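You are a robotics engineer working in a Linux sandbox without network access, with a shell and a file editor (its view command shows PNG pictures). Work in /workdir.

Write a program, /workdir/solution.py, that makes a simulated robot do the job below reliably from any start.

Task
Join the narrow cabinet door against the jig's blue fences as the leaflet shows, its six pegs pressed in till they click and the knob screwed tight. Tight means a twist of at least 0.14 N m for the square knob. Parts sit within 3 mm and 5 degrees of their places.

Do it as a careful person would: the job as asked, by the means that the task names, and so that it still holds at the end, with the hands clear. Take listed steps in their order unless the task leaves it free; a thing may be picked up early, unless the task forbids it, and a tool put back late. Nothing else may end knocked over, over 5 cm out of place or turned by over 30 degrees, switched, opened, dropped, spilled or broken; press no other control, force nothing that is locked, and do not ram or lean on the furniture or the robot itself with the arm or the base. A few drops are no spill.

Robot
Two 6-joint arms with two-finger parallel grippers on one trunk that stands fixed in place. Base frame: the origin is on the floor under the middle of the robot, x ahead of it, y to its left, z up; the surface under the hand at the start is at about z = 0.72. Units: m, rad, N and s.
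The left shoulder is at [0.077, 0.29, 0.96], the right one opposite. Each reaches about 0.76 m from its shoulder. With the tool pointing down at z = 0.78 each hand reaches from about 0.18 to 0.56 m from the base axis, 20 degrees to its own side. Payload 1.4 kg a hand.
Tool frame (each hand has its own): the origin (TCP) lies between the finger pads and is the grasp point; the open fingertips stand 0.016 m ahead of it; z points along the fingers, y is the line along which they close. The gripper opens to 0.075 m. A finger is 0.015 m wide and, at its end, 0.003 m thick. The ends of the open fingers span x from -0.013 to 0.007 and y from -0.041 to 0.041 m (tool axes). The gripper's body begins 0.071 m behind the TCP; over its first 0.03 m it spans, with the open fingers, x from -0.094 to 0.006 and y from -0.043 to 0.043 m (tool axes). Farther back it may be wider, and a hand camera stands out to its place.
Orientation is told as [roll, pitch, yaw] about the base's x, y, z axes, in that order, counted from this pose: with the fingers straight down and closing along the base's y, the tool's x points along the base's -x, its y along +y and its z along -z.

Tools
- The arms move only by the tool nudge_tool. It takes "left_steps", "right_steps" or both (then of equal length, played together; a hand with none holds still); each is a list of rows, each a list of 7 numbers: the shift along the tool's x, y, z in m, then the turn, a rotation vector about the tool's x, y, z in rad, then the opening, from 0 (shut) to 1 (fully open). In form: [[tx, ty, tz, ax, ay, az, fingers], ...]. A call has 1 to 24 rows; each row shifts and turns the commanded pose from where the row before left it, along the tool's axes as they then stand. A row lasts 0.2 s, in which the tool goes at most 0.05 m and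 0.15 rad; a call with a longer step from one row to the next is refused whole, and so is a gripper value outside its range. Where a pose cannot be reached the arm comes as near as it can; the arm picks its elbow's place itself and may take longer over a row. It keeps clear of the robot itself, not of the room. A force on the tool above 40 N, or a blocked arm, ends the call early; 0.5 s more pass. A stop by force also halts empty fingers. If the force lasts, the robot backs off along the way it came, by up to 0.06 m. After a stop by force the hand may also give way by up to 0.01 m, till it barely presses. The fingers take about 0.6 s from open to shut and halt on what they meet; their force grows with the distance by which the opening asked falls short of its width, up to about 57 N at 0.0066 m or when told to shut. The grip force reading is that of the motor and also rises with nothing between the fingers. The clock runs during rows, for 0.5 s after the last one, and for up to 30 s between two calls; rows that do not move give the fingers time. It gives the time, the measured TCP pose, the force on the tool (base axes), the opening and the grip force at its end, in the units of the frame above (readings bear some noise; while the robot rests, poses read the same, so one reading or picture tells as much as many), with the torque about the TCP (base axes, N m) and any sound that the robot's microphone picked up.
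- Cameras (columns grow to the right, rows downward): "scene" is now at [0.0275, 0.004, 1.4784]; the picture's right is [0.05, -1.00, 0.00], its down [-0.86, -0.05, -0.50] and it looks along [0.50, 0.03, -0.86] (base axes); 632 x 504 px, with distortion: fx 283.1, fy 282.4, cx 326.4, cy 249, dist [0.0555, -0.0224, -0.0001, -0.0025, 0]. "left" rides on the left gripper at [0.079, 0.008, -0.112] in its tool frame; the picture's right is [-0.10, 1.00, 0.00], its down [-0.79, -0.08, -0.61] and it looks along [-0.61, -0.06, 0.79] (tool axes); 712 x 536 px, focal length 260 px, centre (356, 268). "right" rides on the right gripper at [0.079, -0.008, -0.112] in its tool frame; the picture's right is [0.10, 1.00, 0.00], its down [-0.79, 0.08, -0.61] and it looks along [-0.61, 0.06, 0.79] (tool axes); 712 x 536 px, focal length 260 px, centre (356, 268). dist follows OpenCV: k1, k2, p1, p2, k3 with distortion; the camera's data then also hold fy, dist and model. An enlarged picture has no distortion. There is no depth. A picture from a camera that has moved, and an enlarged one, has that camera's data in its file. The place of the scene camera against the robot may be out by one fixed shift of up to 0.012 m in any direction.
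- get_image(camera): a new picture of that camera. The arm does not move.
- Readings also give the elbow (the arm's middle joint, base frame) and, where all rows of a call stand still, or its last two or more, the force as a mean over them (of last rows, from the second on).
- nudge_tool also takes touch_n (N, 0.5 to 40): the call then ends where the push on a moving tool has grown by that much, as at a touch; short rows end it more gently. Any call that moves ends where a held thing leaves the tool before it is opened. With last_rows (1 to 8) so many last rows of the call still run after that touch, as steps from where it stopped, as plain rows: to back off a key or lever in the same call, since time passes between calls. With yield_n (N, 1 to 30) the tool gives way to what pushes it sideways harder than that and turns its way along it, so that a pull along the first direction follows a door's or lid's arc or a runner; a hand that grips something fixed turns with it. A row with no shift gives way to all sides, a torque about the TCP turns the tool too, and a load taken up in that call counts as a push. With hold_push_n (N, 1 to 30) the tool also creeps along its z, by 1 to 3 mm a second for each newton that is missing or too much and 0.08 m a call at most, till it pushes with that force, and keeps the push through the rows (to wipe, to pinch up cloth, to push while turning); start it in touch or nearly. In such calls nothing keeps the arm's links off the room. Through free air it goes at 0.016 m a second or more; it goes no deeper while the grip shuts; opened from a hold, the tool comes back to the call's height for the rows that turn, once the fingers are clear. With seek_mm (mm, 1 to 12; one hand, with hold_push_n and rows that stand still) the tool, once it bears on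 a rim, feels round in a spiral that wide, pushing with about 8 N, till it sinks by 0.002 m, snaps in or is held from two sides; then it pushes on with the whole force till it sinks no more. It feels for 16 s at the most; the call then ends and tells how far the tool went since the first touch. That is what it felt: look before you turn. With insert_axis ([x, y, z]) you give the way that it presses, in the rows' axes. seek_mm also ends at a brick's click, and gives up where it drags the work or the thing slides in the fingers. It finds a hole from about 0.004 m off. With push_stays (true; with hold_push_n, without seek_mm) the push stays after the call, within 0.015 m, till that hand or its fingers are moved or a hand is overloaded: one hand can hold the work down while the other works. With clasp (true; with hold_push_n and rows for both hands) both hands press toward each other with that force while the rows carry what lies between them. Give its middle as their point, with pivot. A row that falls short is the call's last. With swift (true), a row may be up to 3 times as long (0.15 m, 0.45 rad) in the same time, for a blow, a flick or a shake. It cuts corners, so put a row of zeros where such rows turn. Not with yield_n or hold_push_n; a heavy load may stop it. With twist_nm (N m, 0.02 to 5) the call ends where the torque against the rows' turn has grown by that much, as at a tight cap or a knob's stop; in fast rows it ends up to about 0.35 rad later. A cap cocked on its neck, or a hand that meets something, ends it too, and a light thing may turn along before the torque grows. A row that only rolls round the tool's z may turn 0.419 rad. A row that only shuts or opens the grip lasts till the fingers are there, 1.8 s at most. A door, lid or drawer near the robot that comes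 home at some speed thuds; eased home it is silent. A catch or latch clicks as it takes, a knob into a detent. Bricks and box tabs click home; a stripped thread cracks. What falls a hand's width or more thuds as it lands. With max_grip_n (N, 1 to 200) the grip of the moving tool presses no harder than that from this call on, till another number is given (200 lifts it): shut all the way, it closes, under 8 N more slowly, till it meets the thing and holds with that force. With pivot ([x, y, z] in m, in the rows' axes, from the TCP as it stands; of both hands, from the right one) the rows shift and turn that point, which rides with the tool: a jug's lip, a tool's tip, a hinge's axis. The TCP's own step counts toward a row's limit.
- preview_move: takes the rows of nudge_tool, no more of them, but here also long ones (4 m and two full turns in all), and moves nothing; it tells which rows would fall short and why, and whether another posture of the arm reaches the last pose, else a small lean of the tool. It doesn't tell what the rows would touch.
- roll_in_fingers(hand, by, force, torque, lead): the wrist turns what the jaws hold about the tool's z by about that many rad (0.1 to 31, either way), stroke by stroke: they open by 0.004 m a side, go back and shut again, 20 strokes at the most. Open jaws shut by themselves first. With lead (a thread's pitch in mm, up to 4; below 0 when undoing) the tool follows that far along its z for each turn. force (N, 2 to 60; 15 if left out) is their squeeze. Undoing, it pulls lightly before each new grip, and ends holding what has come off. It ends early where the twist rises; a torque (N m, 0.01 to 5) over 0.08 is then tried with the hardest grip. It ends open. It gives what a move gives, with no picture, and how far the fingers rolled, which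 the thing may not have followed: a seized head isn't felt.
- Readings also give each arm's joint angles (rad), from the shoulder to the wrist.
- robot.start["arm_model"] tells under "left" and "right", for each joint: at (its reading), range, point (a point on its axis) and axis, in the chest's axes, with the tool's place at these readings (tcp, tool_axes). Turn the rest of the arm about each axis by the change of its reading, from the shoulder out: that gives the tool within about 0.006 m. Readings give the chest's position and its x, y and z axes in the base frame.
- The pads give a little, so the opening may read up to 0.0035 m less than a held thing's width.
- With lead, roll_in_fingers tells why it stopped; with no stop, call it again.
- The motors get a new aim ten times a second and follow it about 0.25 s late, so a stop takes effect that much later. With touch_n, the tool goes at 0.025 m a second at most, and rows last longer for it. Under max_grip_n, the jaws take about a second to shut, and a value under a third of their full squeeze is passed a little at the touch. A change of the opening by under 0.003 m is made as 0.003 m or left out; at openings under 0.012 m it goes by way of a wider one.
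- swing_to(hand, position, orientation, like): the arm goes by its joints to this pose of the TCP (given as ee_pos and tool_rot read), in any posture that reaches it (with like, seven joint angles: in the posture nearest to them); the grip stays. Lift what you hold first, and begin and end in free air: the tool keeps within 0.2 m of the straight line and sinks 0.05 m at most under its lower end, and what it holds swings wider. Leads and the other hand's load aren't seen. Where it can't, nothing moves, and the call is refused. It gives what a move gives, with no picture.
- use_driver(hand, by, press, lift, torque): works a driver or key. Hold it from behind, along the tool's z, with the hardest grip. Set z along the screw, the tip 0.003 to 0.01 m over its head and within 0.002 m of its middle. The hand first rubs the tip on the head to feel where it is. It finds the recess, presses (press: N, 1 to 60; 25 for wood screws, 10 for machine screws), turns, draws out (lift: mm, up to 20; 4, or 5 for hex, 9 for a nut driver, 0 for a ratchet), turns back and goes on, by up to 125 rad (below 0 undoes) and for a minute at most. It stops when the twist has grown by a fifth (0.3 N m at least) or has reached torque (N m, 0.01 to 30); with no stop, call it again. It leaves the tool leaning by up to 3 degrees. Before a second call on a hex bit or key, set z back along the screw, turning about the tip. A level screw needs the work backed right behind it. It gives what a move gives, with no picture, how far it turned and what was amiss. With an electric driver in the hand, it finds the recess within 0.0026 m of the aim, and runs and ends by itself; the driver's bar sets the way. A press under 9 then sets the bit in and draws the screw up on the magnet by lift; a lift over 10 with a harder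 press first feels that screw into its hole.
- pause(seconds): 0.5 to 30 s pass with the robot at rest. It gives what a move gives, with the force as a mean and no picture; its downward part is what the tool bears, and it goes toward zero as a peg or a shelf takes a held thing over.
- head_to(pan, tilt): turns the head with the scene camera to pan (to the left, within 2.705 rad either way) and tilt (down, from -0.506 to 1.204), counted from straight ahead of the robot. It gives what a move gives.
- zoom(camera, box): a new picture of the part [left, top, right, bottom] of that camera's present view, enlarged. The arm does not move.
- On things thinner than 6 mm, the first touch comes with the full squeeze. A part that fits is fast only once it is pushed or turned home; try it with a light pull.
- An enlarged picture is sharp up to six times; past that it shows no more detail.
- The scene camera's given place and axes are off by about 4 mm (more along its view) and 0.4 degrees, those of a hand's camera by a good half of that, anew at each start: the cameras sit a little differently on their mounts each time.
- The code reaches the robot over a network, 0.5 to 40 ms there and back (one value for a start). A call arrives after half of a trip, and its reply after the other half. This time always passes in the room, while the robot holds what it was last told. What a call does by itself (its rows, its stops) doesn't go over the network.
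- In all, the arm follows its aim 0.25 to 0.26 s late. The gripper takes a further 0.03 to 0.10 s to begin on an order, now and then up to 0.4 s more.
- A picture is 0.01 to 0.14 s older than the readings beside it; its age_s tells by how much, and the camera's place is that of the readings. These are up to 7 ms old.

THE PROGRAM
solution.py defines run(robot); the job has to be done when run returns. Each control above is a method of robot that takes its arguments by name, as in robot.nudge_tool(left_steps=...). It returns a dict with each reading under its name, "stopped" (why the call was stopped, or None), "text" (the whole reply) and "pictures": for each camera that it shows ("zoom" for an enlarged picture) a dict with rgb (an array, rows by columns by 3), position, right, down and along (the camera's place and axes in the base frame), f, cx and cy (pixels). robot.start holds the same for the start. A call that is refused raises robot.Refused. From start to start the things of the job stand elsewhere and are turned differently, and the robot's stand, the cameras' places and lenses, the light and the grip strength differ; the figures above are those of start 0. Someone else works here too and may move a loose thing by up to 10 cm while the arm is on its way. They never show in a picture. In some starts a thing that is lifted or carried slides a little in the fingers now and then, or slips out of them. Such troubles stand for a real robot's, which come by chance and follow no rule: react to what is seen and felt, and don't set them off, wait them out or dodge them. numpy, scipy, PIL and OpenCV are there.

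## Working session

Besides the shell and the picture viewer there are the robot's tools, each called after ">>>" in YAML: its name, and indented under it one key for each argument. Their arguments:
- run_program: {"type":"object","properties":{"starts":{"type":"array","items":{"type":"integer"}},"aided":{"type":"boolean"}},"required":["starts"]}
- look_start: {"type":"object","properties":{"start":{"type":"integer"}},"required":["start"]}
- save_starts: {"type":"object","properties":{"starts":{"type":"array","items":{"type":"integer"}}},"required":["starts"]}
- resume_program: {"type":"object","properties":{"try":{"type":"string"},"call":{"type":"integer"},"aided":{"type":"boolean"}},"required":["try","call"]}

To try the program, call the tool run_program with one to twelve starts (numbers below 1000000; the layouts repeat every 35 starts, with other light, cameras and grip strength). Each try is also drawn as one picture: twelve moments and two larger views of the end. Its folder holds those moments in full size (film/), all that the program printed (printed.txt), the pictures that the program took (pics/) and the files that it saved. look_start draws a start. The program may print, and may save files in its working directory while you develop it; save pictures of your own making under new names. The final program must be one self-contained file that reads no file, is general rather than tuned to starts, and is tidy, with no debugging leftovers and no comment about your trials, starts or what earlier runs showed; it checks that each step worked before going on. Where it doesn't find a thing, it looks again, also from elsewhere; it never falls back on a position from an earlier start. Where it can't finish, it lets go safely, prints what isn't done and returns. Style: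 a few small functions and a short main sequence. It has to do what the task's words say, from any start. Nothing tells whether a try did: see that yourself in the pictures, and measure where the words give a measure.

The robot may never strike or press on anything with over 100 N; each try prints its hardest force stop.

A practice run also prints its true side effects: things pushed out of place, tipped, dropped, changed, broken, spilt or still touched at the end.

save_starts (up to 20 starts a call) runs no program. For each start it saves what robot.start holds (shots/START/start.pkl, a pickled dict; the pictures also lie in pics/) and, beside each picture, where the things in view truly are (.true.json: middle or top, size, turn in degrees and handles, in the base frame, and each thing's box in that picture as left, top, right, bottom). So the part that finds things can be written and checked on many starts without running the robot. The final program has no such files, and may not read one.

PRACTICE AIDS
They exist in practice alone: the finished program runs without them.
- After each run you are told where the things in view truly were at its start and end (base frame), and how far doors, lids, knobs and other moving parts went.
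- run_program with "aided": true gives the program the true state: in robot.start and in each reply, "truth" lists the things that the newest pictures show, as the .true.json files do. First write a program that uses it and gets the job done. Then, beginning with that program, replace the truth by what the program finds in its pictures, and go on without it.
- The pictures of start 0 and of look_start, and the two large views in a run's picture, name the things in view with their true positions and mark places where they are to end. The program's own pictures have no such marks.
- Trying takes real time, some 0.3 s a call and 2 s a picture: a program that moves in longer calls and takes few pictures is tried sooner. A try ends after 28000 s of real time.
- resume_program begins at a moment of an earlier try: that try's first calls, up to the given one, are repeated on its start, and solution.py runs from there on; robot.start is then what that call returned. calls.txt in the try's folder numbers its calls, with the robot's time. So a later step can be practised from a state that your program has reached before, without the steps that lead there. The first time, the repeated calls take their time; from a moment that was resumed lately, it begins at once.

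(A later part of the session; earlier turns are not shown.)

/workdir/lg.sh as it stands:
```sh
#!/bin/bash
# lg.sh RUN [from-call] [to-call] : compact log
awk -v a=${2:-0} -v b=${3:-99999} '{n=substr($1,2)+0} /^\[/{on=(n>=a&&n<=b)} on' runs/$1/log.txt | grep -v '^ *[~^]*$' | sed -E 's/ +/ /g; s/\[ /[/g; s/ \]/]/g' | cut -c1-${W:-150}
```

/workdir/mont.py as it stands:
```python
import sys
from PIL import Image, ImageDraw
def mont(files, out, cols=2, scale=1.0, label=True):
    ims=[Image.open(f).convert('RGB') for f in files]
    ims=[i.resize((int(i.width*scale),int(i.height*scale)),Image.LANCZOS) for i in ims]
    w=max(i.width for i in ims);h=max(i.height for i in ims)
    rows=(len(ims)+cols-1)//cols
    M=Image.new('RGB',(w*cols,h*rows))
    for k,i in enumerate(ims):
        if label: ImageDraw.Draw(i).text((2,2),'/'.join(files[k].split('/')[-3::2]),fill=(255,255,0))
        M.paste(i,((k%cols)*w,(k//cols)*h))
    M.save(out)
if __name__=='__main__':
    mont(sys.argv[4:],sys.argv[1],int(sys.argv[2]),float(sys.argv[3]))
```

```bash
cd /workdir && W=170 bash lg.sh 051_start193 730 1570 | grep -v "press\|look\|offset\|inspect" | head -120
```

```text
[746] grasp right peg [0.47 -0.19 0.73] tilt 20 miss [0.2 0.1 0.4 -0.3 0.9 -3.7] [-0.8 0.7 0.6]
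[747] nipped 13.100
[750] o112 hold peg 0.85 w12.5 [-0.2 0.3 -0.2 0.2 -0.5 0.8]
[753] o113 hold peg 0.95 w12.5 [-0. -0.1 -0. 0.2 -0.5 0.8]
[762] put right peg [0.34 0.1 0.73] miss [0.8 1.4 0.7 0. -0.1 0.2] [0.9 0.6 4.6]
[764] plan peg left 3.491 3.356
[769] o116 peg 0.92 [0.2 -0.2 0. 0. 0. -0.6]
[796] grasp left peg [0.34 0.1 0.73] tilt -33 miss [-0.3 -0.6 0.3 -1. 2.4 1.4] [1.6 1. 5.8]
[798] nipped 13.100
[800] > stopped in row 4 (left hand): the held thing left the tool; the commanded pose is now the measured one
[801] TROUBLE lose < send < _rec < play < follow < rise < pick < fetch < fit_in < set_peg < go_on < attempt Trouble('the peg has slipped out of the fingers')
[809] o118 found, missing [] [('knob', 0.72, 0)]
[817] beside right 22 [0.77 -4.49 -0.13]
[819] pushed [6.6 2.1 1.9 -0.6 -0.9 0.6] [-0.1 -3.4 3.4]
[823] plan peg left 4.399 3.907
[826] o123 peg 0.86 [-1.4 -1.2 0. -0. 0. 8.5]
[847] grasp left peg [0.33 0.11 0.73] tilt 54 miss [0.3 0.2 -0.4 0.5 1.6 4.3] [0.9 0.2 -0.4]
[848] nipped 13.100
[851] o125 hold peg 0.83 w12.5 [-0.3 -0.2 -0.2 -0. 0.4 -0.1]
[855] o127 hold peg 0.87 w12.5 [0. -0.1 0. -0.1 0.1 -0.1]
[874] depth peg -37 0 [-2.95 -1.87 0.72] [0.3 -3. 7.3]
[878] o130 hold peg 0.83 w12.5 [-0. 0.1 -0. -0.1 0.1 -0.1]
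[904] depth peg -36 0.002 [-3.98 -2.41 1.86] [-1.6 -0.6 7.9]
[908] o133 hold peg 0.87 w12.5 [0. -0. 0. -0.1 -0. -0.1]
[938] depth peg -35 -0.002 [-0.54 0.32 1.5] [-2. 1.7 8.4]
[942] o136 hold peg 0.83 w12.5 [-0. 0. -0. -0.1 0.1 -0.1]
[965] depth peg -36 0 [-2.84 -1.07 0.22] [0.3 -1.6 11.2]
[969] o139 hold peg 0.91 w12.5 [0. 0. -0. -0.1 0. -0.1]
[996] depth peg -36 0.004 [-4.28 -4.46 1.32] [-0.5 -0.5 8.2]
[1000] o142 hold peg 0.81 w12.5 [-0. 0.1 -0. -0.1 -0.4 -0.1]
[1022] depth peg -37 -0.004 [0.8 1.51 1.51] [-0.3 -0.1 7.3]
[1023] TROUBLE fit_in < set_peg < go_on < attempt Trouble('the peg does not go into its place')
[1026] o144 hold peg 0.81 w12.5 [0.1 -0.1 0. -0. 0.5 -0.1]
[1033] put left peg [0.33 0.11 0.73] miss [2.3 -0.4 0.7 -0. -0.3 -0.2] [0.6 1. 4.2]
[1043] o146 found, missing [] [('knob', 0.72, 0)]
[1044] plan peg left 6.807 4.455
[1047] o149 peg 0.87 [-0.5 -0.9 0. -0. 0. 3.]
[1063] grasp left peg [0.33 0.1 0.73] tilt 54 miss [-0.2 0.2 -0.3 0.5 1.7 3.1] [-0.9 0.3 0.7]
[1064] nipped 13.100
[1067] o151 hold peg 0.81 w12.5 [-0.2 -0.2 -0.1 -0. 0.5 -0.1]
[1071] o153 hold peg 0.94 w12.5 [-0. 0.1 -0. -0. 0. -0.]
[1100] depth peg -36 0 [-0.63 -0.95 3.98] [-0.7 1.5 7.3]
[1103] clicked False [1.1 -0.9 11.4]
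[1109] proud 4.006 0.066
[1122] grasp left peg [0.59 0.11 0.76] tilt 30 miss [-0. 0.1 0.7 0.2 0.5 0.] [-1.6 0.2 -0.2]
[1123] nipped 13.100
[1138] > heard: snap
[1138] clicked True [0.9 -0.5 12.3]
[1141] DONE 9 1469
[1144] plan peg right 19.342 3.006
[1146] o159 peg 0.82 [1.1 -1.2 0. 0. -0. 0.2]
[1172] grasp right peg [0.63 -0.24 0.73] tilt 30 miss [-0.6 0.2 -0.3 -0.1 0.7 -3.5] [-0.6 -0.2 0.8]
[1173] nipped 13.100
[1176] o161 hold peg 0.86 w12.5 [0.8 0. 0.6 0.1 0.7 0.1]
[1178] o162 hold peg 0.84 w12.5 [-0. 0. -0. 0.1 -0.3 0.2]
[1185] put right peg [0.46 -0.15 0.73] miss [-2. -0.6 0.7 -0.2 0.4 -0.2] [-3.6 -1.4 3.3]
[1187] plan peg left 3.376 3.125
[1192] o165 peg 0.88 [-0.2 -2.9 0. 0. 0. -1.7]
[1210] grasp left peg [0.45 -0.15 0.73] tilt 50 miss [-0.4 0.3 0.3 0.6 0.3 1.6] [-1.8 1.7 1.3]
[1211] nipped 13.100
[1214] o167 hold peg 0.85 w12.5 [0.6 -0.1 0.4 -0.1 -0.5 -0.1]
[1218] o169 hold peg 0.85 w12.5 [0. 0. 0. -0.1 -0.4 -0.1]
[1244] depth peg -42 0 [-0.56 -1.53 5.65] [-3. 2.1 3.4]
[1254] clicked False [-0.9 0.2 11.9]
[1262] proud 4.687 1.742
[1293] grasp left peg [0.52 0.11 0.76] tilt 20 miss [0.5 0. -0.8 0.5 1. 0.] [0.2 -0.7 0.1]
[1294] nipped 13.400
[1311] > heard: snap
[1311] clicked True [-0.6 -0.7 9.1]
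[1314] DONE 10 1669
[1317] plan peg right 19.538 3.162
[1319] o176 peg 0.81 [0.3 -1. -0. 0. 0. -0.9]
[1339] grasp right peg [0.69 -0.14 0.73] tilt 45 miss [-0.7 -0.3 -0.3 -0.2 0.5 -2.2] [-4.1 -0.4 0.7]
[1340] nipped 13.100
[1343] o178 hold peg 0.84 w12.5 [-1.3 0.1 -1. 0.2 3.2 0.2]
[1346] o179 hold peg 0.66 w12.5 [0. 0. 0. -0. 0.3 -0.]
[1351] put right peg [0.34 0.15 0.73] miss [0.2 0. 1.6 -0.4 0.1 -0.1] [-3.2 -3.2 5.]
[1353] plan peg left 3.416 3.274
[1358] o182 peg 0.93 [2.7 2.2 0. 0. 0. 0.7]
[1382] grasp left peg [0.34 0.15 0.73] tilt -28 miss [-0.8 0.6 1.6 1.1 0.9 0.] [-1.2 1.5 5.]
[1384] nipped 13.100
[1387] o184 hold peg 0.95 w12.5 [0.2 -0. 0.1 -0.1 -0.3 0.2]
[1391] o186 hold peg 0.89 w12.5 [0. 0. 0. 0. -0.4 -0.]
[1416] depth peg 60 0 [-3.46 0. -1.46] [0. -0.5 9.6]
[1420] o189 hold peg 0.81 w12.5 [0. 0. 0. 0. -0.3 -0.1]
[1451] depth peg 60 0.002 [-0.45 -1.39 -0.52] [0.7 -0.1 8.9]
[1455] o192 hold peg 0.81 w12.5 [-0.1 0. -0. -0. 0.1 0.]
[1488] depth peg 60 -0.002 [-2.18 1.05 6.12] [1.3 -1.8 5.2]
[1498] > heard: snap
[1498] clicked True [5.9 -2.2 8.]
[1501] DONE 11 1903
[1514] beside left 22 [-5.88 -0.24 -0.74]
[1516] pushed [-1.3 0.2 0.4 -0. 1.6 0.3] [-6.5 1.6 8.9]
[1524] o198 peg 0.87 [0.2 -0.5 -0. 0. -0. -0.5]
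[1536] dragging [-6.1 -3.72 3.01] [-0.2 0.7 2.9]
[1537] dragging [-5.45 -2.52 3.59] [1.6 1.6 3.2]
[1538] dragging [-4.43 -2.19 3.69] [3.6 0.6 3.1]
[1539] dragging [-3.24 -1.02 4.2] [3.6 2.3 3.7]
[1540] drawn right peg 4 [-12.12 -7. 0.] 60 [-4.11 -1.54 2.55] [1. 0.8 0.5]
[1542] o200 peg 0.90 [-3.5 1.1 0. 0. 0. -11.4]
[1544] o202 peg 0.89 [-1.9 0.3 0. 0. 0. 8.1]
[1558] dragging [-7.79 -0.67 3.93] [0.1 0.4 1.7]
[1559] dragging [-6.58 -0.75 4.32] [2.1 1.3 4.3]
[1560] dragging [-4.04 -0.25 4.97] [3.3 1.9 3.4]
[1561] drawn right peg 4 [-12.12 -7. 0.] 60 [-4.62 -0.51 4.25] [-0.7 -0.1 0.4]
[1563] o204 peg 0.88 [36.7 92.7 0. 0. 0. -99.6]
[1563] TROUBLE draw_out < fetch < fit_in < set_peg < go_on < attempt Trouble("the peg can't be taken")
```

```bash
cd /workdir && W=200 bash lg.sh 051_start186 132 200 | grep -v "press" ; W=200 bash lg.sh 051_start186 303 346 | grep -v "press"; cat src/30_find.py
```

```text
[132] grasp left rail [0.23 0.42 0.72] tilt -33 miss [0.4 0. -0.5 -0.3 0.9 -0.1] [-0.7 0.4 -1.4]
[133] nipped 59.200
[136] o25 hold rail 0.23 w58.8 [2.8 -3.2 -6.7 -1.5 -1. 3.2]
[139] o26 hold rail 0.35 w58.8 [7.9 3.8 -6.6 3.6 -2.7 2.2]
[140] o27 look left 0.85 arm [-0.8 0.1 -0.9 -0.3 0.3 0.2]
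[144] put left rail [0.37 0.2 0.73] miss [1.8 -0.5 1. 1.1 0.3 -0.7] [-0.9 -0.3 3.7]
[149] o28 inspect rail 0.32 0.82 [-0.2 0. 0.3]
[149] TROUBLE inspect < slide_home < join < go_on < attempt Trouble('the rail is not where it should be')
[158] o29 look left 0.79 arm [-0.1 0.6 0.7 -0. 0.1 0.3] rail 0.97 [0.3 0. -0.3]
[169] dragging [15.81 -9.03 10.48] [-6.2 4. 8.1]
[170] drawn left rail 9 [90. -0. 0.] 38 [17. -10.09 8.23] [1.3 0.8 2.6]
[179] fallen rail [(1.85, 0.96, 7), (1.85, 0.96, 7), (1.85, 0.96, 7)]
[179] fallen rail [(1.81, 0.95, 0), (1.81, 0.95, 0), (1.81, 0.95, 0)]
[179] o30 found, missing [] [('panel', 0.85, 0), ('panel', 0.83, 0), ('knob rail', 0.84, 0), ('knob', 0.78, 0), ('rail', 0.96, 7)]
[179] plan rail left 8.282 7.565
[181] o31 look left 0.91 arm [-0.5 1.2 0.4 0.3 0. -0.3] rail 0.97 [0.7 1.5 -0.7]
[185] grasp left rail [0.38 0.2 0.73] tilt -15 miss [-0. -0. -0.4 0.2 0.5 0.] [-0.4 0.9 2.]
[185] nipped 66.500
[188] o32 hold rail 0.94 w45.1 [3.6 -0.1 1.9 -0.3 4. -0.7]
[192] o33 hold rail 0.93 w45.1 [0.4 0.1 0.2 -0.1 1.8 -0.]
[193] o34 look left 0.89 arm [0.8 0.7 -1. -0.2 0.1 0.2]
[198] put left rail [0.39 0.2 0.73] miss [-1.2 0.8 -1.7 0.2 0.7 0.1] [-1.2 -0.3 3.6]
[303] grasp right rail [0.23 0.32 0.72] tilt 54 miss [0. -0. -1. -0.3 0.4 -0.1] [0. -0.2 0.2]
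[304] nipped 59.500
[307] o52 hold rail 0.44 w59.2 [-2.6 0.1 -1.7 -0.1 -0.1 0.6]
[309] o53 hold rail 0.53 w59.2 [-2.7 0.1 -1.8 0. 0.4 0.]
[310] o54 look right 0.82 arm [0.2 -0.3 0.1 0. -0.1 -0.]
[328] put right rail [0.39 0.06 0.73] miss [1.6 1.2 -3.6 0.6 0.3 0.1] [0.3 0.4 4.4]
[333] o55 inspect rail 0.28 0.81 [-0.1 -0. 0.2]
[333] TROUBLE inspect < slide_home < join < go_on < attempt Trouble('the rail is not where it should be')
[339] fallen rail [(1.93, 0.93, 0), (1.91, 0.92, 0), (1.91, 0.92, 0)]
[339] o56 found, missing [] [('panel', 0.83, 0), ('knob rail', 0.84, 0), ('knob', 0.78, 0)]
[339] plan rail right 2.497 1.098
[342] o57 look right 0.83 arm [-0. -0.1 0.5 0.1 0.1 -0.] rail 0.92 [0.2 -0.1 0.]
[346] grasp right rail [0.38 0.06 0.73] tilt 30 miss [0.2 -0.1 0.7 -0. 0.2 -0.2] [-1.5 -2.1 0.5]
[346] nipped 51.400

# ---------------------------------------------------------------- finding things with the head camera

REGION = box(0.17, 0.83, -0.6, 0.6, TABLE, TABLE + 0.03)
CELL, MARGIN, FALLEN = 0.0025, 160, 0.019
GOOD_MATCH = {"panel": 0.53, "knob": 0.53}
PEG_RESTS = [(90, 0.007), (66, 0.0084), (134, 0.0073)]
VALLEY_RESTS = [(angle, 0.007) for angle in (90, 65, 120, 150)]


def evenly(rows, count):
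    return rows[np.linspace(0, len(rows) - 1, count).astype(int)]


def mosaic(tiles):
    """Enlarged pictures from one place, joined into one picture."""
    f = np.mean([tile["f"] for tile in tiles])
    corners = [((0, 0), tile["rgb"].shape[1::-1]) - np.array([tile["cx"], tile["cy"]]) for tile in tiles]
    corners = np.vstack([c * f / tile["f"] for c, tile in zip(corners, tiles)])
    centre, size = -corners.min(0), tuple(int(n) for n in np.ptp(corners, axis=0))
    total, weight = 0, 1e-6
    for tile in tiles:
        scale = f / tile["f"]
        warp = np.c_[scale * np.eye(2), centre - scale * np.array([tile["cx"], tile["cy"]])]
        inner = np.pad(np.ones(np.array(tile["rgb"].shape[:2]) - 6, np.uint8), 3)
        share = cv2.warpAffine(cv2.distanceTransform(inner, cv2.DIST_L1, 3).clip(0, 12), warp, size)[..., None]
        total = total + share * cv2.warpAffine(tile["rgb"], warp, size, flags=cv2.INTER_CUBIC)
        weight = weight + share
    return Picture({**tiles[0], "rgb": np.uint8(total / weight), "f": f, "cx": centre[0], "cy": centre[1]})


class Overview:
    """A picture of the table from high up, and the search for things in it."""

    def __init__(self, picture, camera, cover, left=1.0):
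        self.picture, self.camera, self.cover, self.left, self.maps = picture, camera, list(cover), left, {}
        self.xs, self.ys = (np.arange(REGION[0, k] - 0.03, REGION[-1, k], CELL / 2) for k in (0, 1))

    def open_view(self):
        """Which pixels no cover takes up."""
        mask = np.uint8(self.picture.rgb.any(2))
        for thing in self.cover:
            for solid in thing.shape.solids:
                corners = self.picture.pixels(self.camera, apply(thing.pose, solid))
                cv2.fillConvexPoly(mask, cv2.convexHull(np.int32(corners.clip(-9999, 9999))), 0)
        return cv2.erode(mask, np.ones((5, 5)))

    def from_above(self, image, height):
        points = np.stack(np.broadcast_arrays(self.xs, self.ys[:, None], TABLE + height), -1)
        return cv2.remap(image, self.picture.pixels(self.camera, points).astype(np.float32), None, cv2.INTER_LINEAR)

    def edge_map(self, height):
        """Seen from straight above at this height: how near each cell is to an edge, for eight directions."""
        if height not in self.maps:
            dx, dy, facing = gradients(self.from_above(self.picture.tone, height))
            strength = ((np.hypot(dx, dy) - 0.012) / 0.04).clip(0, 1)
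            near = np.array([cv2.blur(cv2.dilate(strength * way, np.ones((3, 3))), (3, 3)) for way in facing])
            near = np.where(self.from_above(self.open_view, height), near, 0.2)
            self.maps[height] = np.pad(np.uint16(100 * near[:, ::2, ::2]), ((0, 0), (MARGIN, MARGIN), (MARGIN, MARGIN)))
        return self.maps[height]

    def candidates(self, kind, count):
        """The poses on the table in which the outer edges of the shape's upper faces lie best on edges."""
        shape = SHAPES[kind]
        beside = (shape.points[:, None] + ring(0.0025, 0, corners=4)[:4]) * (1, 1, 0)
        rims = np.all([shape.distance(beside + z * UP) > 0 for z in (0.0095, 0.018)], 0)
        upper = np.maximum(shape.one[:, 2], shape.other[:, 2]) > 0.99
        sides = [np.flatnonzero(upper & rim) for rim in rims.T]
        sides = np.array([evenly(side, 16) for side in sides])
        heights = np.array([0.0125, 0.019, 0.0245])[np.digitize(shape.points[sides, 2], (0.016, 0.022))]
        rows, columns = len(self.ys[::2]), len(self.xs[::2])
        best, best_yaw = np.zeros((rows, columns)), np.zeros((rows, columns))
        limit = {"jig": 0.2, "knob": np.pi / 4}.get(kind, np.pi / 2)
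        for yaw in np.arange(-limit, limit, 0.0035 / shape.radius):
            offsets = np.round(apply(flat(0, 0, 0, yaw), shape.points[sides])[..., :2] / CELL).astype(int) + MARGIN
            facing = facing_of(apply(flat(0, 0, 0, yaw + np.pi / 2), shape.tangents[sides]))
            score = np.prod([sum((self.edge_map(z)[k, j:j + rows, i:i + columns] for (i, j), k, z in zip(*side)), 100)
                             for side in zip(offsets, facing, heights)], 0, float)
            best_yaw[score > best] = yaw
            best = np.maximum(best, score)
        for _ in range(count):
            j, i = np.unravel_index(best.argmax(), best.shape)
            cv2.circle(best, (int(i), int(j)), 7, 0, -1)
            yield flat(self.xs[2 * i], self.ys[2 * j], TABLE, best_yaw[j, i])

    def fit(self, kind, T, root, doubt=FIXED, more_cover=()):
        return Fit([self.picture], self.camera, np.eye(4), doubt, [(Thing(kind, T), root)], [*self.cover, *more_cover])

    def find_jig(self):
        """Finds the jig and, by its known size, the true height and tilt of the camera."""
        fits = [self.fit("jig", T, sliding(0.008, 0.015), spread(0, 0, 0.008, 0.006, 0.006, 0)).search().refine()
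                for T in self.candidates("jig", 4)]
        fit = max(fits, key=lambda fit: fit.matches[0])
        self.camera, self.maps = fit.keep(), {}
        return fit.things[0]

    def find_leaflet(self, jig):
        fits = [self.fit("leaflet", jig.pose @ flat(x, y), sliding(0.025, 0.12)).search().refine()
                for x in (0.07, 0.11, 0.15) for y in (-0.21, -0.16, -0.11)]
        return max(fits, key=lambda fit: fit.matches[0]).kept()

    def find_parts(self, wanted, known):
        """The best matches, as many of each kind as wanted, that overlap neither each other nor known things."""
        options, eye = [], self.camera[:3, 3]
        for kind in set(wanted):
            root = sliding(0.002, 0.002 / SHAPES[kind].radius)
            for T in self.candidates(kind, wanted.count(kind) + len(known) + 7):
                ray = T[:3, 3] + 0.016 * UP - eye
                ground = min(BOARD, ground_under(ray_at(eye, ray, BOARD + 0.016), known))
                T = pose(ray_at(eye, ray, ground + 0.016) - 0.016 * UP, T[:3, :3])
                options += [self.fit(kind, T @ flat(0, 0, 0, yaw), root).refine().kept()
                            for yaw in ((0, np.pi) if kind == "stile" else (0,))]
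        found = []
        for thing in sorted(options, key=lambda t: -t.match * t.shape.radius ** 0.15):
            if thing.kind.endswith("rail") and (thing.kind == "knob rail") != self.has_stud(thing):
                continue
            lacking = [other.kind for other in found].count(thing.kind) < wanted.count(thing.kind)
            if (lacking and thing.match > GOOD_MATCH.get(thing.kind, 0.67) and thing.place[1] < self.left
                    and not any(overlap(thing, other) for other in found + known)):
                found.append(thing)
        return found

    def traced(self, thing):
        """Where the thing's visible edges lie in the map at the fallen things' height: direction, row and column."""
        chosen = Fit([], self.camera, np.eye(4), FIXED, [(thing, FIXED)]).visible()[0]
        points, tangents = thing.shape.points[chosen], thing.shape.tangents[chosen]
        points, ends = self.on_map(thing, points), self.on_map(thing, points + 0.001 * tangents)
        return np.c_[facing_of(np.cross(ends - points, UP)), np.round(points[:, 1::-1]).astype(int)]

    def on_map(self, thing, points):
        eye, corner = self.camera[:3, 3], (self.xs[0], self.ys[0], 0)
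        return (ray_at(eye, apply(thing.pose, points) - eye, TABLE + FALLEN) - corner) / CELL + MARGIN

    def clues(self, known):
        """Maps of the edges that no known thing explains, and a last one of where the colour is the door's."""
        edges = self.edge_map(FALLEN)
        explained = np.zeros(edges.shape, bool)
        for thing in known:
            explained[tuple(self.traced(thing).clip(0, np.array(edges.shape) - 1).T)] = True
        pale = self.from_above(((0.25 - norm(self.hue - np.float32((0.04, 0.07)))) / 0.12).clip(0, 1), FALLEN)[::2, ::2]
        edges = np.where(maximum_filter(explained, 3, mode="wrap"), edges.clip(max=20), edges)
        return np.vstack([edges, np.pad(np.uint16(100 * pale), MARGIN)[None]])

    def signs(self, thing):
        """The cells of those maps in which the thing shows: sixty for its edges, the others for its face."""
        edges, points = self.traced(thing), thing.shape.points
        face = self.on_map(thing, points[np.abs(points[:, 2] - 0.019) < 0.0005] * (0.5, 0.85, 1))
        face = np.c_[np.full(len(face), 8), np.round(face[:, 1::-1]).astype(int)]
        return np.vstack([evenly(edges, 60), evenly(face, 0 if thing.kind == "knob" else 20)])

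    def covers_board(self, part):
        return self.clues([])[tuple(self.signs(part)[60:].T)].mean() > 70

    def find_fallen(self, kind, places, rivals, known):
        """The best match, if any is good, for a thing that has come to rest near one of the places in any way."""
        clues, guesses = self.clues(known), []
        for place, axes in itertools.product(places, fallen_axes(kind)):
            middle = np.r_[place[:2].clip(REGION[0, :2], REGION[-1, :2]), TABLE + FALLEN]
            T = pose(middle - axes @ np.mean(SHAPES[kind].bounds, 0), axes)
            scores = sum(clues[k, j - 50:j + 50, i - 50:i + 50] for k, j, i in self.signs(Thing(kind, T)))
            j, i = np.unravel_index(scores.argmax(), scores.shape)
            guesses.append((int(scores.max()), shifted(T, (CELL * (i - 50), CELL * (j - 50), 0))))
        things = rivals + [self.rested(Thing(kind, T @ flat(0, 0, 0, np.pi * (kind == "stile") * count)), known)
                           for count, (_, T) in enumerate(sorted(guesses, key=lambda guess: -guess[0])[:24])]
        merits = [thing.match + clues[tuple(self.signs(thing).T)].mean() / 100 + 0.06 * lies_flat(thing.pose)
                  for thing in things]
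        debug("fallen", self, list(zip(merits, things)))
        return [things[np.argmax(merits)]] if max(merits) > 1.15 else []

    def rested(self, thing, known):
        """The thing fitted in all six ways, so that it still rests on something."""
        for shift in (0.003, 0.0015, 0.0003):
            fit = self.fit(thing.kind, self.settled(thing, known), tumbling(thing, shift), more_cover=known)
            thing = fit.search(400).refine().kept()
        level = flat(*thing.place[:2], min(BOARD, ground_under(thing.place, known)), heading(thing.pose))
        if thing.pose[2, 2] > 0.998 and abs(level[2, 3] - thing.place[2]) < 0.003:
            root = sliding(0.001, 0.001 / thing.shape.radius)
            return self.fit(thing.kind, level, root, more_cover=known).refine().kept()
        return thing

    def settled(self, thing, known):
        """The thing's pose, moved along the line of sight till it rests on the table, or else on what is in the way."""
        sight = (thing.place - self.camera[:3, 3]) / norm(thing.place - self.camera[:3, 3])
        poses = shifted(thing.pose, np.outer(np.arange(-0.05, 0.05, 0.001), sight))
        for ground in ([TABLE_TOP], [*known, TABLE_TOP]):
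            sunk = clearance(poses, thing.shape.skin, 0.0, ground) < -0.0012
            T = poses[max(0, np.r_[sunk, True].argmax() - 2)]
            if sunk.any() and not any(overlap(Thing(thing.kind, T), other) for other in known):
                break
        return T

    def still_there(self, thing, things):
        """Whether the thing lies about where it did; its pose is then made exact."""
        others, root = [other for other in things if other is not thing], sliding(0.002, 0.002 / thing.shape.radius)
        fit = self.fit(thing.kind, thing.pose, root, more_cover=others).search().refine()
        thing.pose = fit.poses()[1]
        return fit.matches[0] > GOOD_MATCH.get(thing.kind, 0.67)

    def has_stud(self, rail):
        spots = apply(rail.pose, np.vstack([ring(radius, z) for radius in (0.5, 1.5, 3) for z in (19, 23, 27)]) / 1000)
        pixels = self.picture.pixels(self.camera, spots).astype(np.float32)
        tones = cv2.remap(self.picture.tone, pixels[None], None, cv2.INTER_LINEAR)[0]
        return np.ptp(tones, axis=0).max() > 0.25

    def hue(self):
        """Red over green and green over blue, judged against the grey table."""
        tone = np.log(cv2.GaussianBlur(self.picture.rgb.astype(np.float32), (0, 0), 0.8) + 8)
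        hue = tone[..., :2] - tone[..., 1:]
        return hue - np.median(hue[(norm(hue) < 0.25) & (self.open_view > 0)], 0)

    def table_edge(self, start, outward):
        """Where the grey of the table, or the view of it, ends on the way outward from the start."""
        across = np.cross(UP, outward) * np.linspace(-0.14, 0.14, 40)[:, None]
        line = start + np.outer(np.arange(0, 0.35, 0.002), outward)
        pixels = self.picture.pixels(self.camera, line[:, None] + across).astype(np.float32)
        other = np.where(self.open_view, self.hue.sum(2) > 0.17, 1).astype(np.float32)
        off = cv2.remap(other, pixels, None, cv2.INTER_NEAREST, borderValue=1).mean(1) > 0.8
        return line[np.r_[off[:-1], True].argmax()]

    def walnut(self):
        """How much each pixel has the pegs' colour."""
        hue = self.hue
        return ((hue[..., 0] - 0.7 * np.abs(hue[..., 1] - 0.5 * hue[..., 0]) - 0.04) / 0.13).clip(0, 1) * self.open_view

    def blobs(self, distance):
        """How much each pixel is the middle of a walnut spot as large as a peg's head at this distance."""
        size = 0.007 * self.picture.f / distance
        spot, around = (cv2.GaussianBlur(self.walnut, (0, 0), share * size) for share in (0.5, 1.6))
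        return size, spot - around

    def find_pegs(self, count, known):
        (size, blobs), found = self.blobs(self.camera[2, 3] - TABLE), []
        for _ in range(count + 20):
            row, column = np.unravel_index(blobs.argmax(), blobs.shape)
            if blobs[row, column] < 0.2:
                break
            cv2.circle(blobs, (int(column), int(row)), int(1.8 * size), 0, -1)
            peg = self.peg_at(np.array([column, row]), known, on_side(TABLE + 0.007))
            apart = all(norm(peg.place - other.place) > 0.011 for other in found + known)
            if peg.match > 0.64 and peg.place[1] < self.left and apart:
                found.append(peg)
        return sorted(found, key=lambda peg: -peg.match)[:count]

    def peg_near(self, expected, known):
        size, blobs = self.blobs(norm(expected[:3, 3] - self.camera[:3, 3]))
        pixels = np.stack(np.indices(blobs.shape)[::-1], -1)
        blobs = blobs * np.exp(-(norm(pixels - self.picture.pixels(self.camera, expected[:3, 3])) / size / 2) ** 2)
        return self.peg_at(pixels[np.unravel_index(blobs.argmax(), blobs.shape)], known, expected)

    def peg_at(self, pixel, known, expected):
        """The peg that best explains the colour and the edges here; a knot in the wood has no sharp outline."""
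        options = [option for place, ways in peg_poses(self.camera[:3, 3], self.ray(pixel), known, expected)
                   for option in self.walnut_likeness(place, ways, known)]
        pegs = []
        for likeness, T in sorted(options, key=lambda pair: -pair[0])[:3]:
            peg, root = Thing("peg", T), sliding(0.0015, 0.1)
            if in_valley(peg.place, known):
                T, root = self.settled(peg, known), np.c_[root, np.r_[0, 0, 0, 0.2 * T[:3, 1]]]
            fit = self.fit("peg", T, root, more_cover=known).search(150).refine((3, 3, 2))
            peg, knot = fit.kept(), T[2, 3] > BOARD + 0.01 and fit.contrast < 0.11
            peg.match = 0.6 * likeness + 0.4 * fit.matches[0] - 0.2 * knot
            pegs.append(peg)
        return max(pegs, key=lambda peg: peg.match)

    def ray(self, pixels):
        return (pixels - self.picture.centre) / self.picture.f @ self.camera[:3, :2].T + self.camera[:3, 2]

    def walnut_likeness(self, place, ways, known):
        """For each way a peg may be turned: how well its outline near this place covers the colour, and its pose."""
        eye, middle = self.camera[:3, 3], self.picture.pixels(self.camera, place)
        scale = norm(place - eye) / self.picture.f / 0.0004
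        cells = np.indices((40, 40))[::-1].reshape(2, -1).T * 3 - 58.5
        grid = ray_at(eye, self.ray(middle + cells / scale), place[2])
        shown = np.float32(cv2.resize(np.uint8(~hidden(grid, eye, known)).reshape(40, 40), (120, 120)))
        patch = cv2.warpAffine(self.walnut, np.c_[scale * np.eye(2), 59.5 - scale * middle], (120, 120)) * shown
        count = shown.sum() + 1
        centred = patch - shown * patch.sum() / count
        for axes, unlikely in ways:
            outline = np.zeros((100, 100), np.float32)
            for solid in SHAPES["peg"].solids[:1 if axes[2, 2] > 0.9 else 2]:
                corners = (self.picture.pixels(self.camera, place + solid @ axes.T) - middle) * scale + 49.5
                cv2.fillConvexPoly(outline, cv2.convexHull(np.int32(corners.round())), 1)
            area = cv2.matchTemplate(shown, outline, cv2.TM_CCORR).clip(0.4 * outline.sum())
            scores = cv2.matchTemplate(centred, outline, cv2.TM_CCORR) / np.sqrt(area * (1 - area / count).clip(0.5))
            _, best, _, corner = cv2.minMaxLoc(scores / (norm(centred.ravel()) + 1e-6))
            yield (best - unlikely - 2 * max(0.0, patch.mean() - 0.2),
                   pose(ray_at(eye, self.ray(middle + (np.array(corner) - 10) / scale), place[2]), axes))


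def fallen_axes(kind):
    """The ways in which a part may lean on something, or the knob may topple."""
    if kind == "knob":
        return [turn(yaw * DEG * UP) @ turn((0, lean * DEG, 0)) for lean in (0, 73, 180) for yaw in range(0, 360, 10)]
    size = np.ptp(SHAPES[kind].bounds, axis=0)
    leans = [turn((a / size[1], b / size[0], 0)) for a, b in itertools.product(np.arange(-2, 3) * 0.013, repeat=2)]
    return [turn(yaw * UP) @ lean for lean in leans for yaw in np.arange(0, np.pi, 0.004 / SHAPES[kind].radius)]


def ray_at(eye, ray, height):
    return eye + ray * (height - eye[2]) / ray[..., 2:]


def ground_under(place, things):
    """The height of the highest surface at this place, or at each of many."""
    heights = TABLE + 0.001 * np.arange(40) + 0.0005
    line = place[..., None, :] * (1, 1, 0) + np.outer(heights, UP)
    inside = np.any([thing.shape.distance(apply(inverse(thing.pose), line)) < 0 for thing in [*things, TABLE_TOP]], 0)
    return np.where(inside, heights, TABLE - 0.0005).max(-1) + 0.0005


def hidden(points, eye, things):
    """Which of the points lie behind one of the things."""
    result = np.zeros(len(points), bool)
    for thing in things:
        if norm(thing.place - np.mean(points, 0)) < thing.shape.radius + 0.1:
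            result |= thing.shape.hides(apply(inverse(thing.pose), points), apply(inverse(thing.pose), eye))
    return result


def in_valley(place, known):
    """Whether the place is over a panel, round whose raised field a peg may come to rest in any way."""
    panels = [thing for thing in known if thing.kind == "panel"]
    return any((np.abs(apply(inverse(panel.pose), place)[:2]) < (0.024, 0.053)).all() for panel in panels)


def peg_poses(eye, ray, known, expected):
    """Where a peg seen along this ray may rest, in which ways it may be turned there, and how unlikely each is."""
    known, levels = [thing for thing in known if thing.kind != "peg"], np.arange(TABLE, DOOR_TOP + 0.002, 0.001)
    grounds = ground_under(ray_at(eye, ray, levels[:, None] + 0.007), known)
    ground = grounds[(np.abs(grounds - levels) + 0.02 * np.abs(levels + 0.007 - expected[2, 3])).argmin()]
    place, holders = ray_at(eye, ray, ground + 0.007), [thing for thing in known if thing.kind == "holder"]
    unlikely, valley = 0.25 * (ground_under(place, holders) > BOARD), in_valley(place, known)
    for angle, height in VALLEY_RESTS if valley else PEG_RESTS:
        odd = not valley and angle != 90 and abs(np.cos(angle * DEG) - expected[2, 2]) > 0.25
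        ways = turn(np.outer(range(0, 360, 15), DEG * UP)) @ turn((0, -angle * DEG, 0))
        yield ray_at(eye, ray, ground + height), [(axes, unlikely + 0.1 * odd) for axes in ways]
    yield ray_at(eye, ray, ground + 0.005), [(FINGERS_DOWN, unlikely)]
    for thing in known:
        for hole in apply(thing.pose, thing.shape.holes):
            if norm(np.cross(hole + 0.006 * UP - eye, ray)) < 0.008 * norm(ray):
                yield hole + 0.005 * UP, [(np.eye(3), 0.0)]


def overlap(one, other):
    for a, b in ((one, other), (other, one)):
        inner = apply(inverse(b.pose) @ a.pose, a.shape.skin * 0.85 + a.shape.skin.mean(0) * 0.15)
        if b.shape.distance(inner).min() < -0.001:
            return True
    return False
```

```bash
cd /workdir && W=200 bash lg.sh 051_start193 1516 1566; ls runs/051_start193/o19[7-9]* runs/051_start193/o20[0-5]*; python mont.py tmp/a.png 2 0.9 runs/051_start193/o198_peg.jpg runs/051_start193/o200_peg.jpg runs/051_start193/o202_peg.jpg runs/051_start193/o204_peg.jpg; grep -h "drawn.*peg" runs/04[6-9]*/log.txt runs/05*/log.txt | wc -l
```

```text
[1516] pushed [-1.3 0.2 0.4 -0. 1.6 0.3] [-6.5 1.6 8.9]
[1520] o196 inspect stile 0.99 0.89 [-0.1 -0. 0.2]
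[1520] offset door 1.100 [-0.51 -1.08] 0.076
[1524] o197 look right 0.79 arm [0.2 -0.8 0.2 -0.1 -0.1 0.1]
[1524] o198 peg 0.87 [0.2 -0.5 -0. 0. -0. -0.5]
[1525] press [-0.3 -1.2 -15.5] flex [0. 0. 0.] [-2.5 -0.2 0.6] 
[1526] press [-2. -1.6 -17.5] flex [0. 0. 0.] [-3.7 -0.3 0.7] 
[1527] press [-0.8 -0.8 -14.8] flex [0. 0. 0.] [-1.4 -1.2 0.5] 
[1528] press [-1. -0.9 -13.5] flex [0.5 0.1 0.8] [-3.3 -0.5 1.9] 
[1529] press [-0.6 -0.4 -12.7] flex [0.5 0.1 0.8] [-2.5 -1.4 2.] 
[1530] press [0.6 0. -8.6] flex [0. 0. 0.] [-1.2 -1. 0.2] 
[1531] press [0.4 -0. -6.3] flex [0. 0. 0.] [0.3 0.1 0.] 
[1532] press [0.2 -0.1 -4.8] flex [0.3 0.1 0.4] [-3.2 -0.9 1.5] 
[1533] press [-0.1 -0.2 -4.4] flex [0.3 0.1 0.4] [-3.3 -0.9 1.5] 
[1534] press [-0. -0.3 -4.1] flex [0.2 0. 0.3] [-0.6 0. 1.3] 
[1535] press [0.6 -0. -0.7] flex [0. 0. 0.] [-3.1 -1.5 0.8] 
[1536] dragging [-6.1 -3.72 3.01] [-0.2 0.7 2.9]
[1537] dragging [-5.45 -2.52 3.59] [1.6 1.6 3.2]
[1538] dragging [-4.43 -2.19 3.69] [3.6 0.6 3.1]
[1539] dragging [-3.24 -1.02 4.2] [3.6 2.3 3.7]
[1540] drawn right peg 4 [-12.12 -7. 0.] 60 [-4.11 -1.54 2.55] [1. 0.8 0.5]
[1542] o199 look right 0.78 arm [2. -1.5 1.1 -0.1 -0.1 -0.]
[1542] o200 peg 0.90 [-3.5 1.1 0. 0. 0. -11.4]
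[1544] o201 look right 0.75 arm [-1.3 0.1 0.5 0. -0.2 0.]
[1544] o202 peg 0.89 [-1.9 0.3 0. 0. 0. 8.1]
[1545] press [0.4 0.3 -15.4] flex [0. 0. 0.] [-3.9 -0.8 0.7] 
[1546] press [-1.6 -0.2 -15.1] flex [0.5 0.2 0.7] [-3.3 -1.6 2.] 
[1547] press [-1.2 -0.1 -14.5] flex [0. 0. 0.1] [-3.7 -0.6 1.1] 
[1548] press [-0.9 -0.4 -14.3] flex [0. 0. 0.] [-0.5 -0.1 0.6] 
[1549] press [0. 0. -10.7] flex [0. 0. 0.] [-2.1 -0.1 0.7] 
[1550] press [0.3 -0.1 -9.3] flex [0.1 0. 0.1] [-0.7 -0.4 1.2] 
[1551] press [0.3 0. -6.4] flex [0.3 0.1 0.5] [-3.7 -0.2 1.7] 
[1552] press [-1. 0.3 -5.7] flex [0. 0. 0.] [-3.3 -0.6 0.3] 
[1553] press [-1.5 -0.1 -5.2] flex [0.2 0.1 0.3] [-4.9 -0.9 1.4] 
[1554] press [-2. -0.2 -5.2] flex [0. 0. 0.] [-3.6 -1.8 0.5] 
[1555] press [-1.7 -0.2 -4.8] flex [0. 0. 0.] [0.1 0.6 0.9] 
[1556] press [-1.5 -0.2 -4.4] flex [0. 0. 0.] [0.2 0.2 0.7] 
[1557] press [-0. -0. -1.] flex [0. 0. 0.] [-0.1 -1. 0.9] 
[1558] dragging [-7.79 -0.67 3.93] [0.1 0.4 1.7]
[1559] dragging [-6.58 -0.75 4.32] [2.1 1.3 4.3]
[1560] dragging [-4.04 -0.25 4.97] [3.3 1.9 3.4]
[1561] drawn right peg 4 [-12.12 -7. 0.] 60 [-4.62 -0.51 4.25] [-0.7 -0.1 0.4]
[1563] o203 look right 0.63 arm [-0.1 0.5 -0.1 -0.1 -0.1 0.]
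[1563] o204 peg 0.88 [36.7 92.7 0. 0. 0. -99.6]
[1563] TROUBLE draw_out < fetch < fit_in < set_peg < go_on < attempt Trouble("the peg can't be taken")
runs/051_start193/o197_look.jpg
runs/051_start193/o198_peg.jpg
runs/051_start193/o199_look.jpg
runs/051_start193/o200_peg.jpg
runs/051_start193/o201_look.jpg
runs/051_start193/o202_peg.jpg
runs/051_start193/o203_look.jpg
runs/051_start193/o204_peg.jpg
runs/051_start193/o205_found.jpg
61
```

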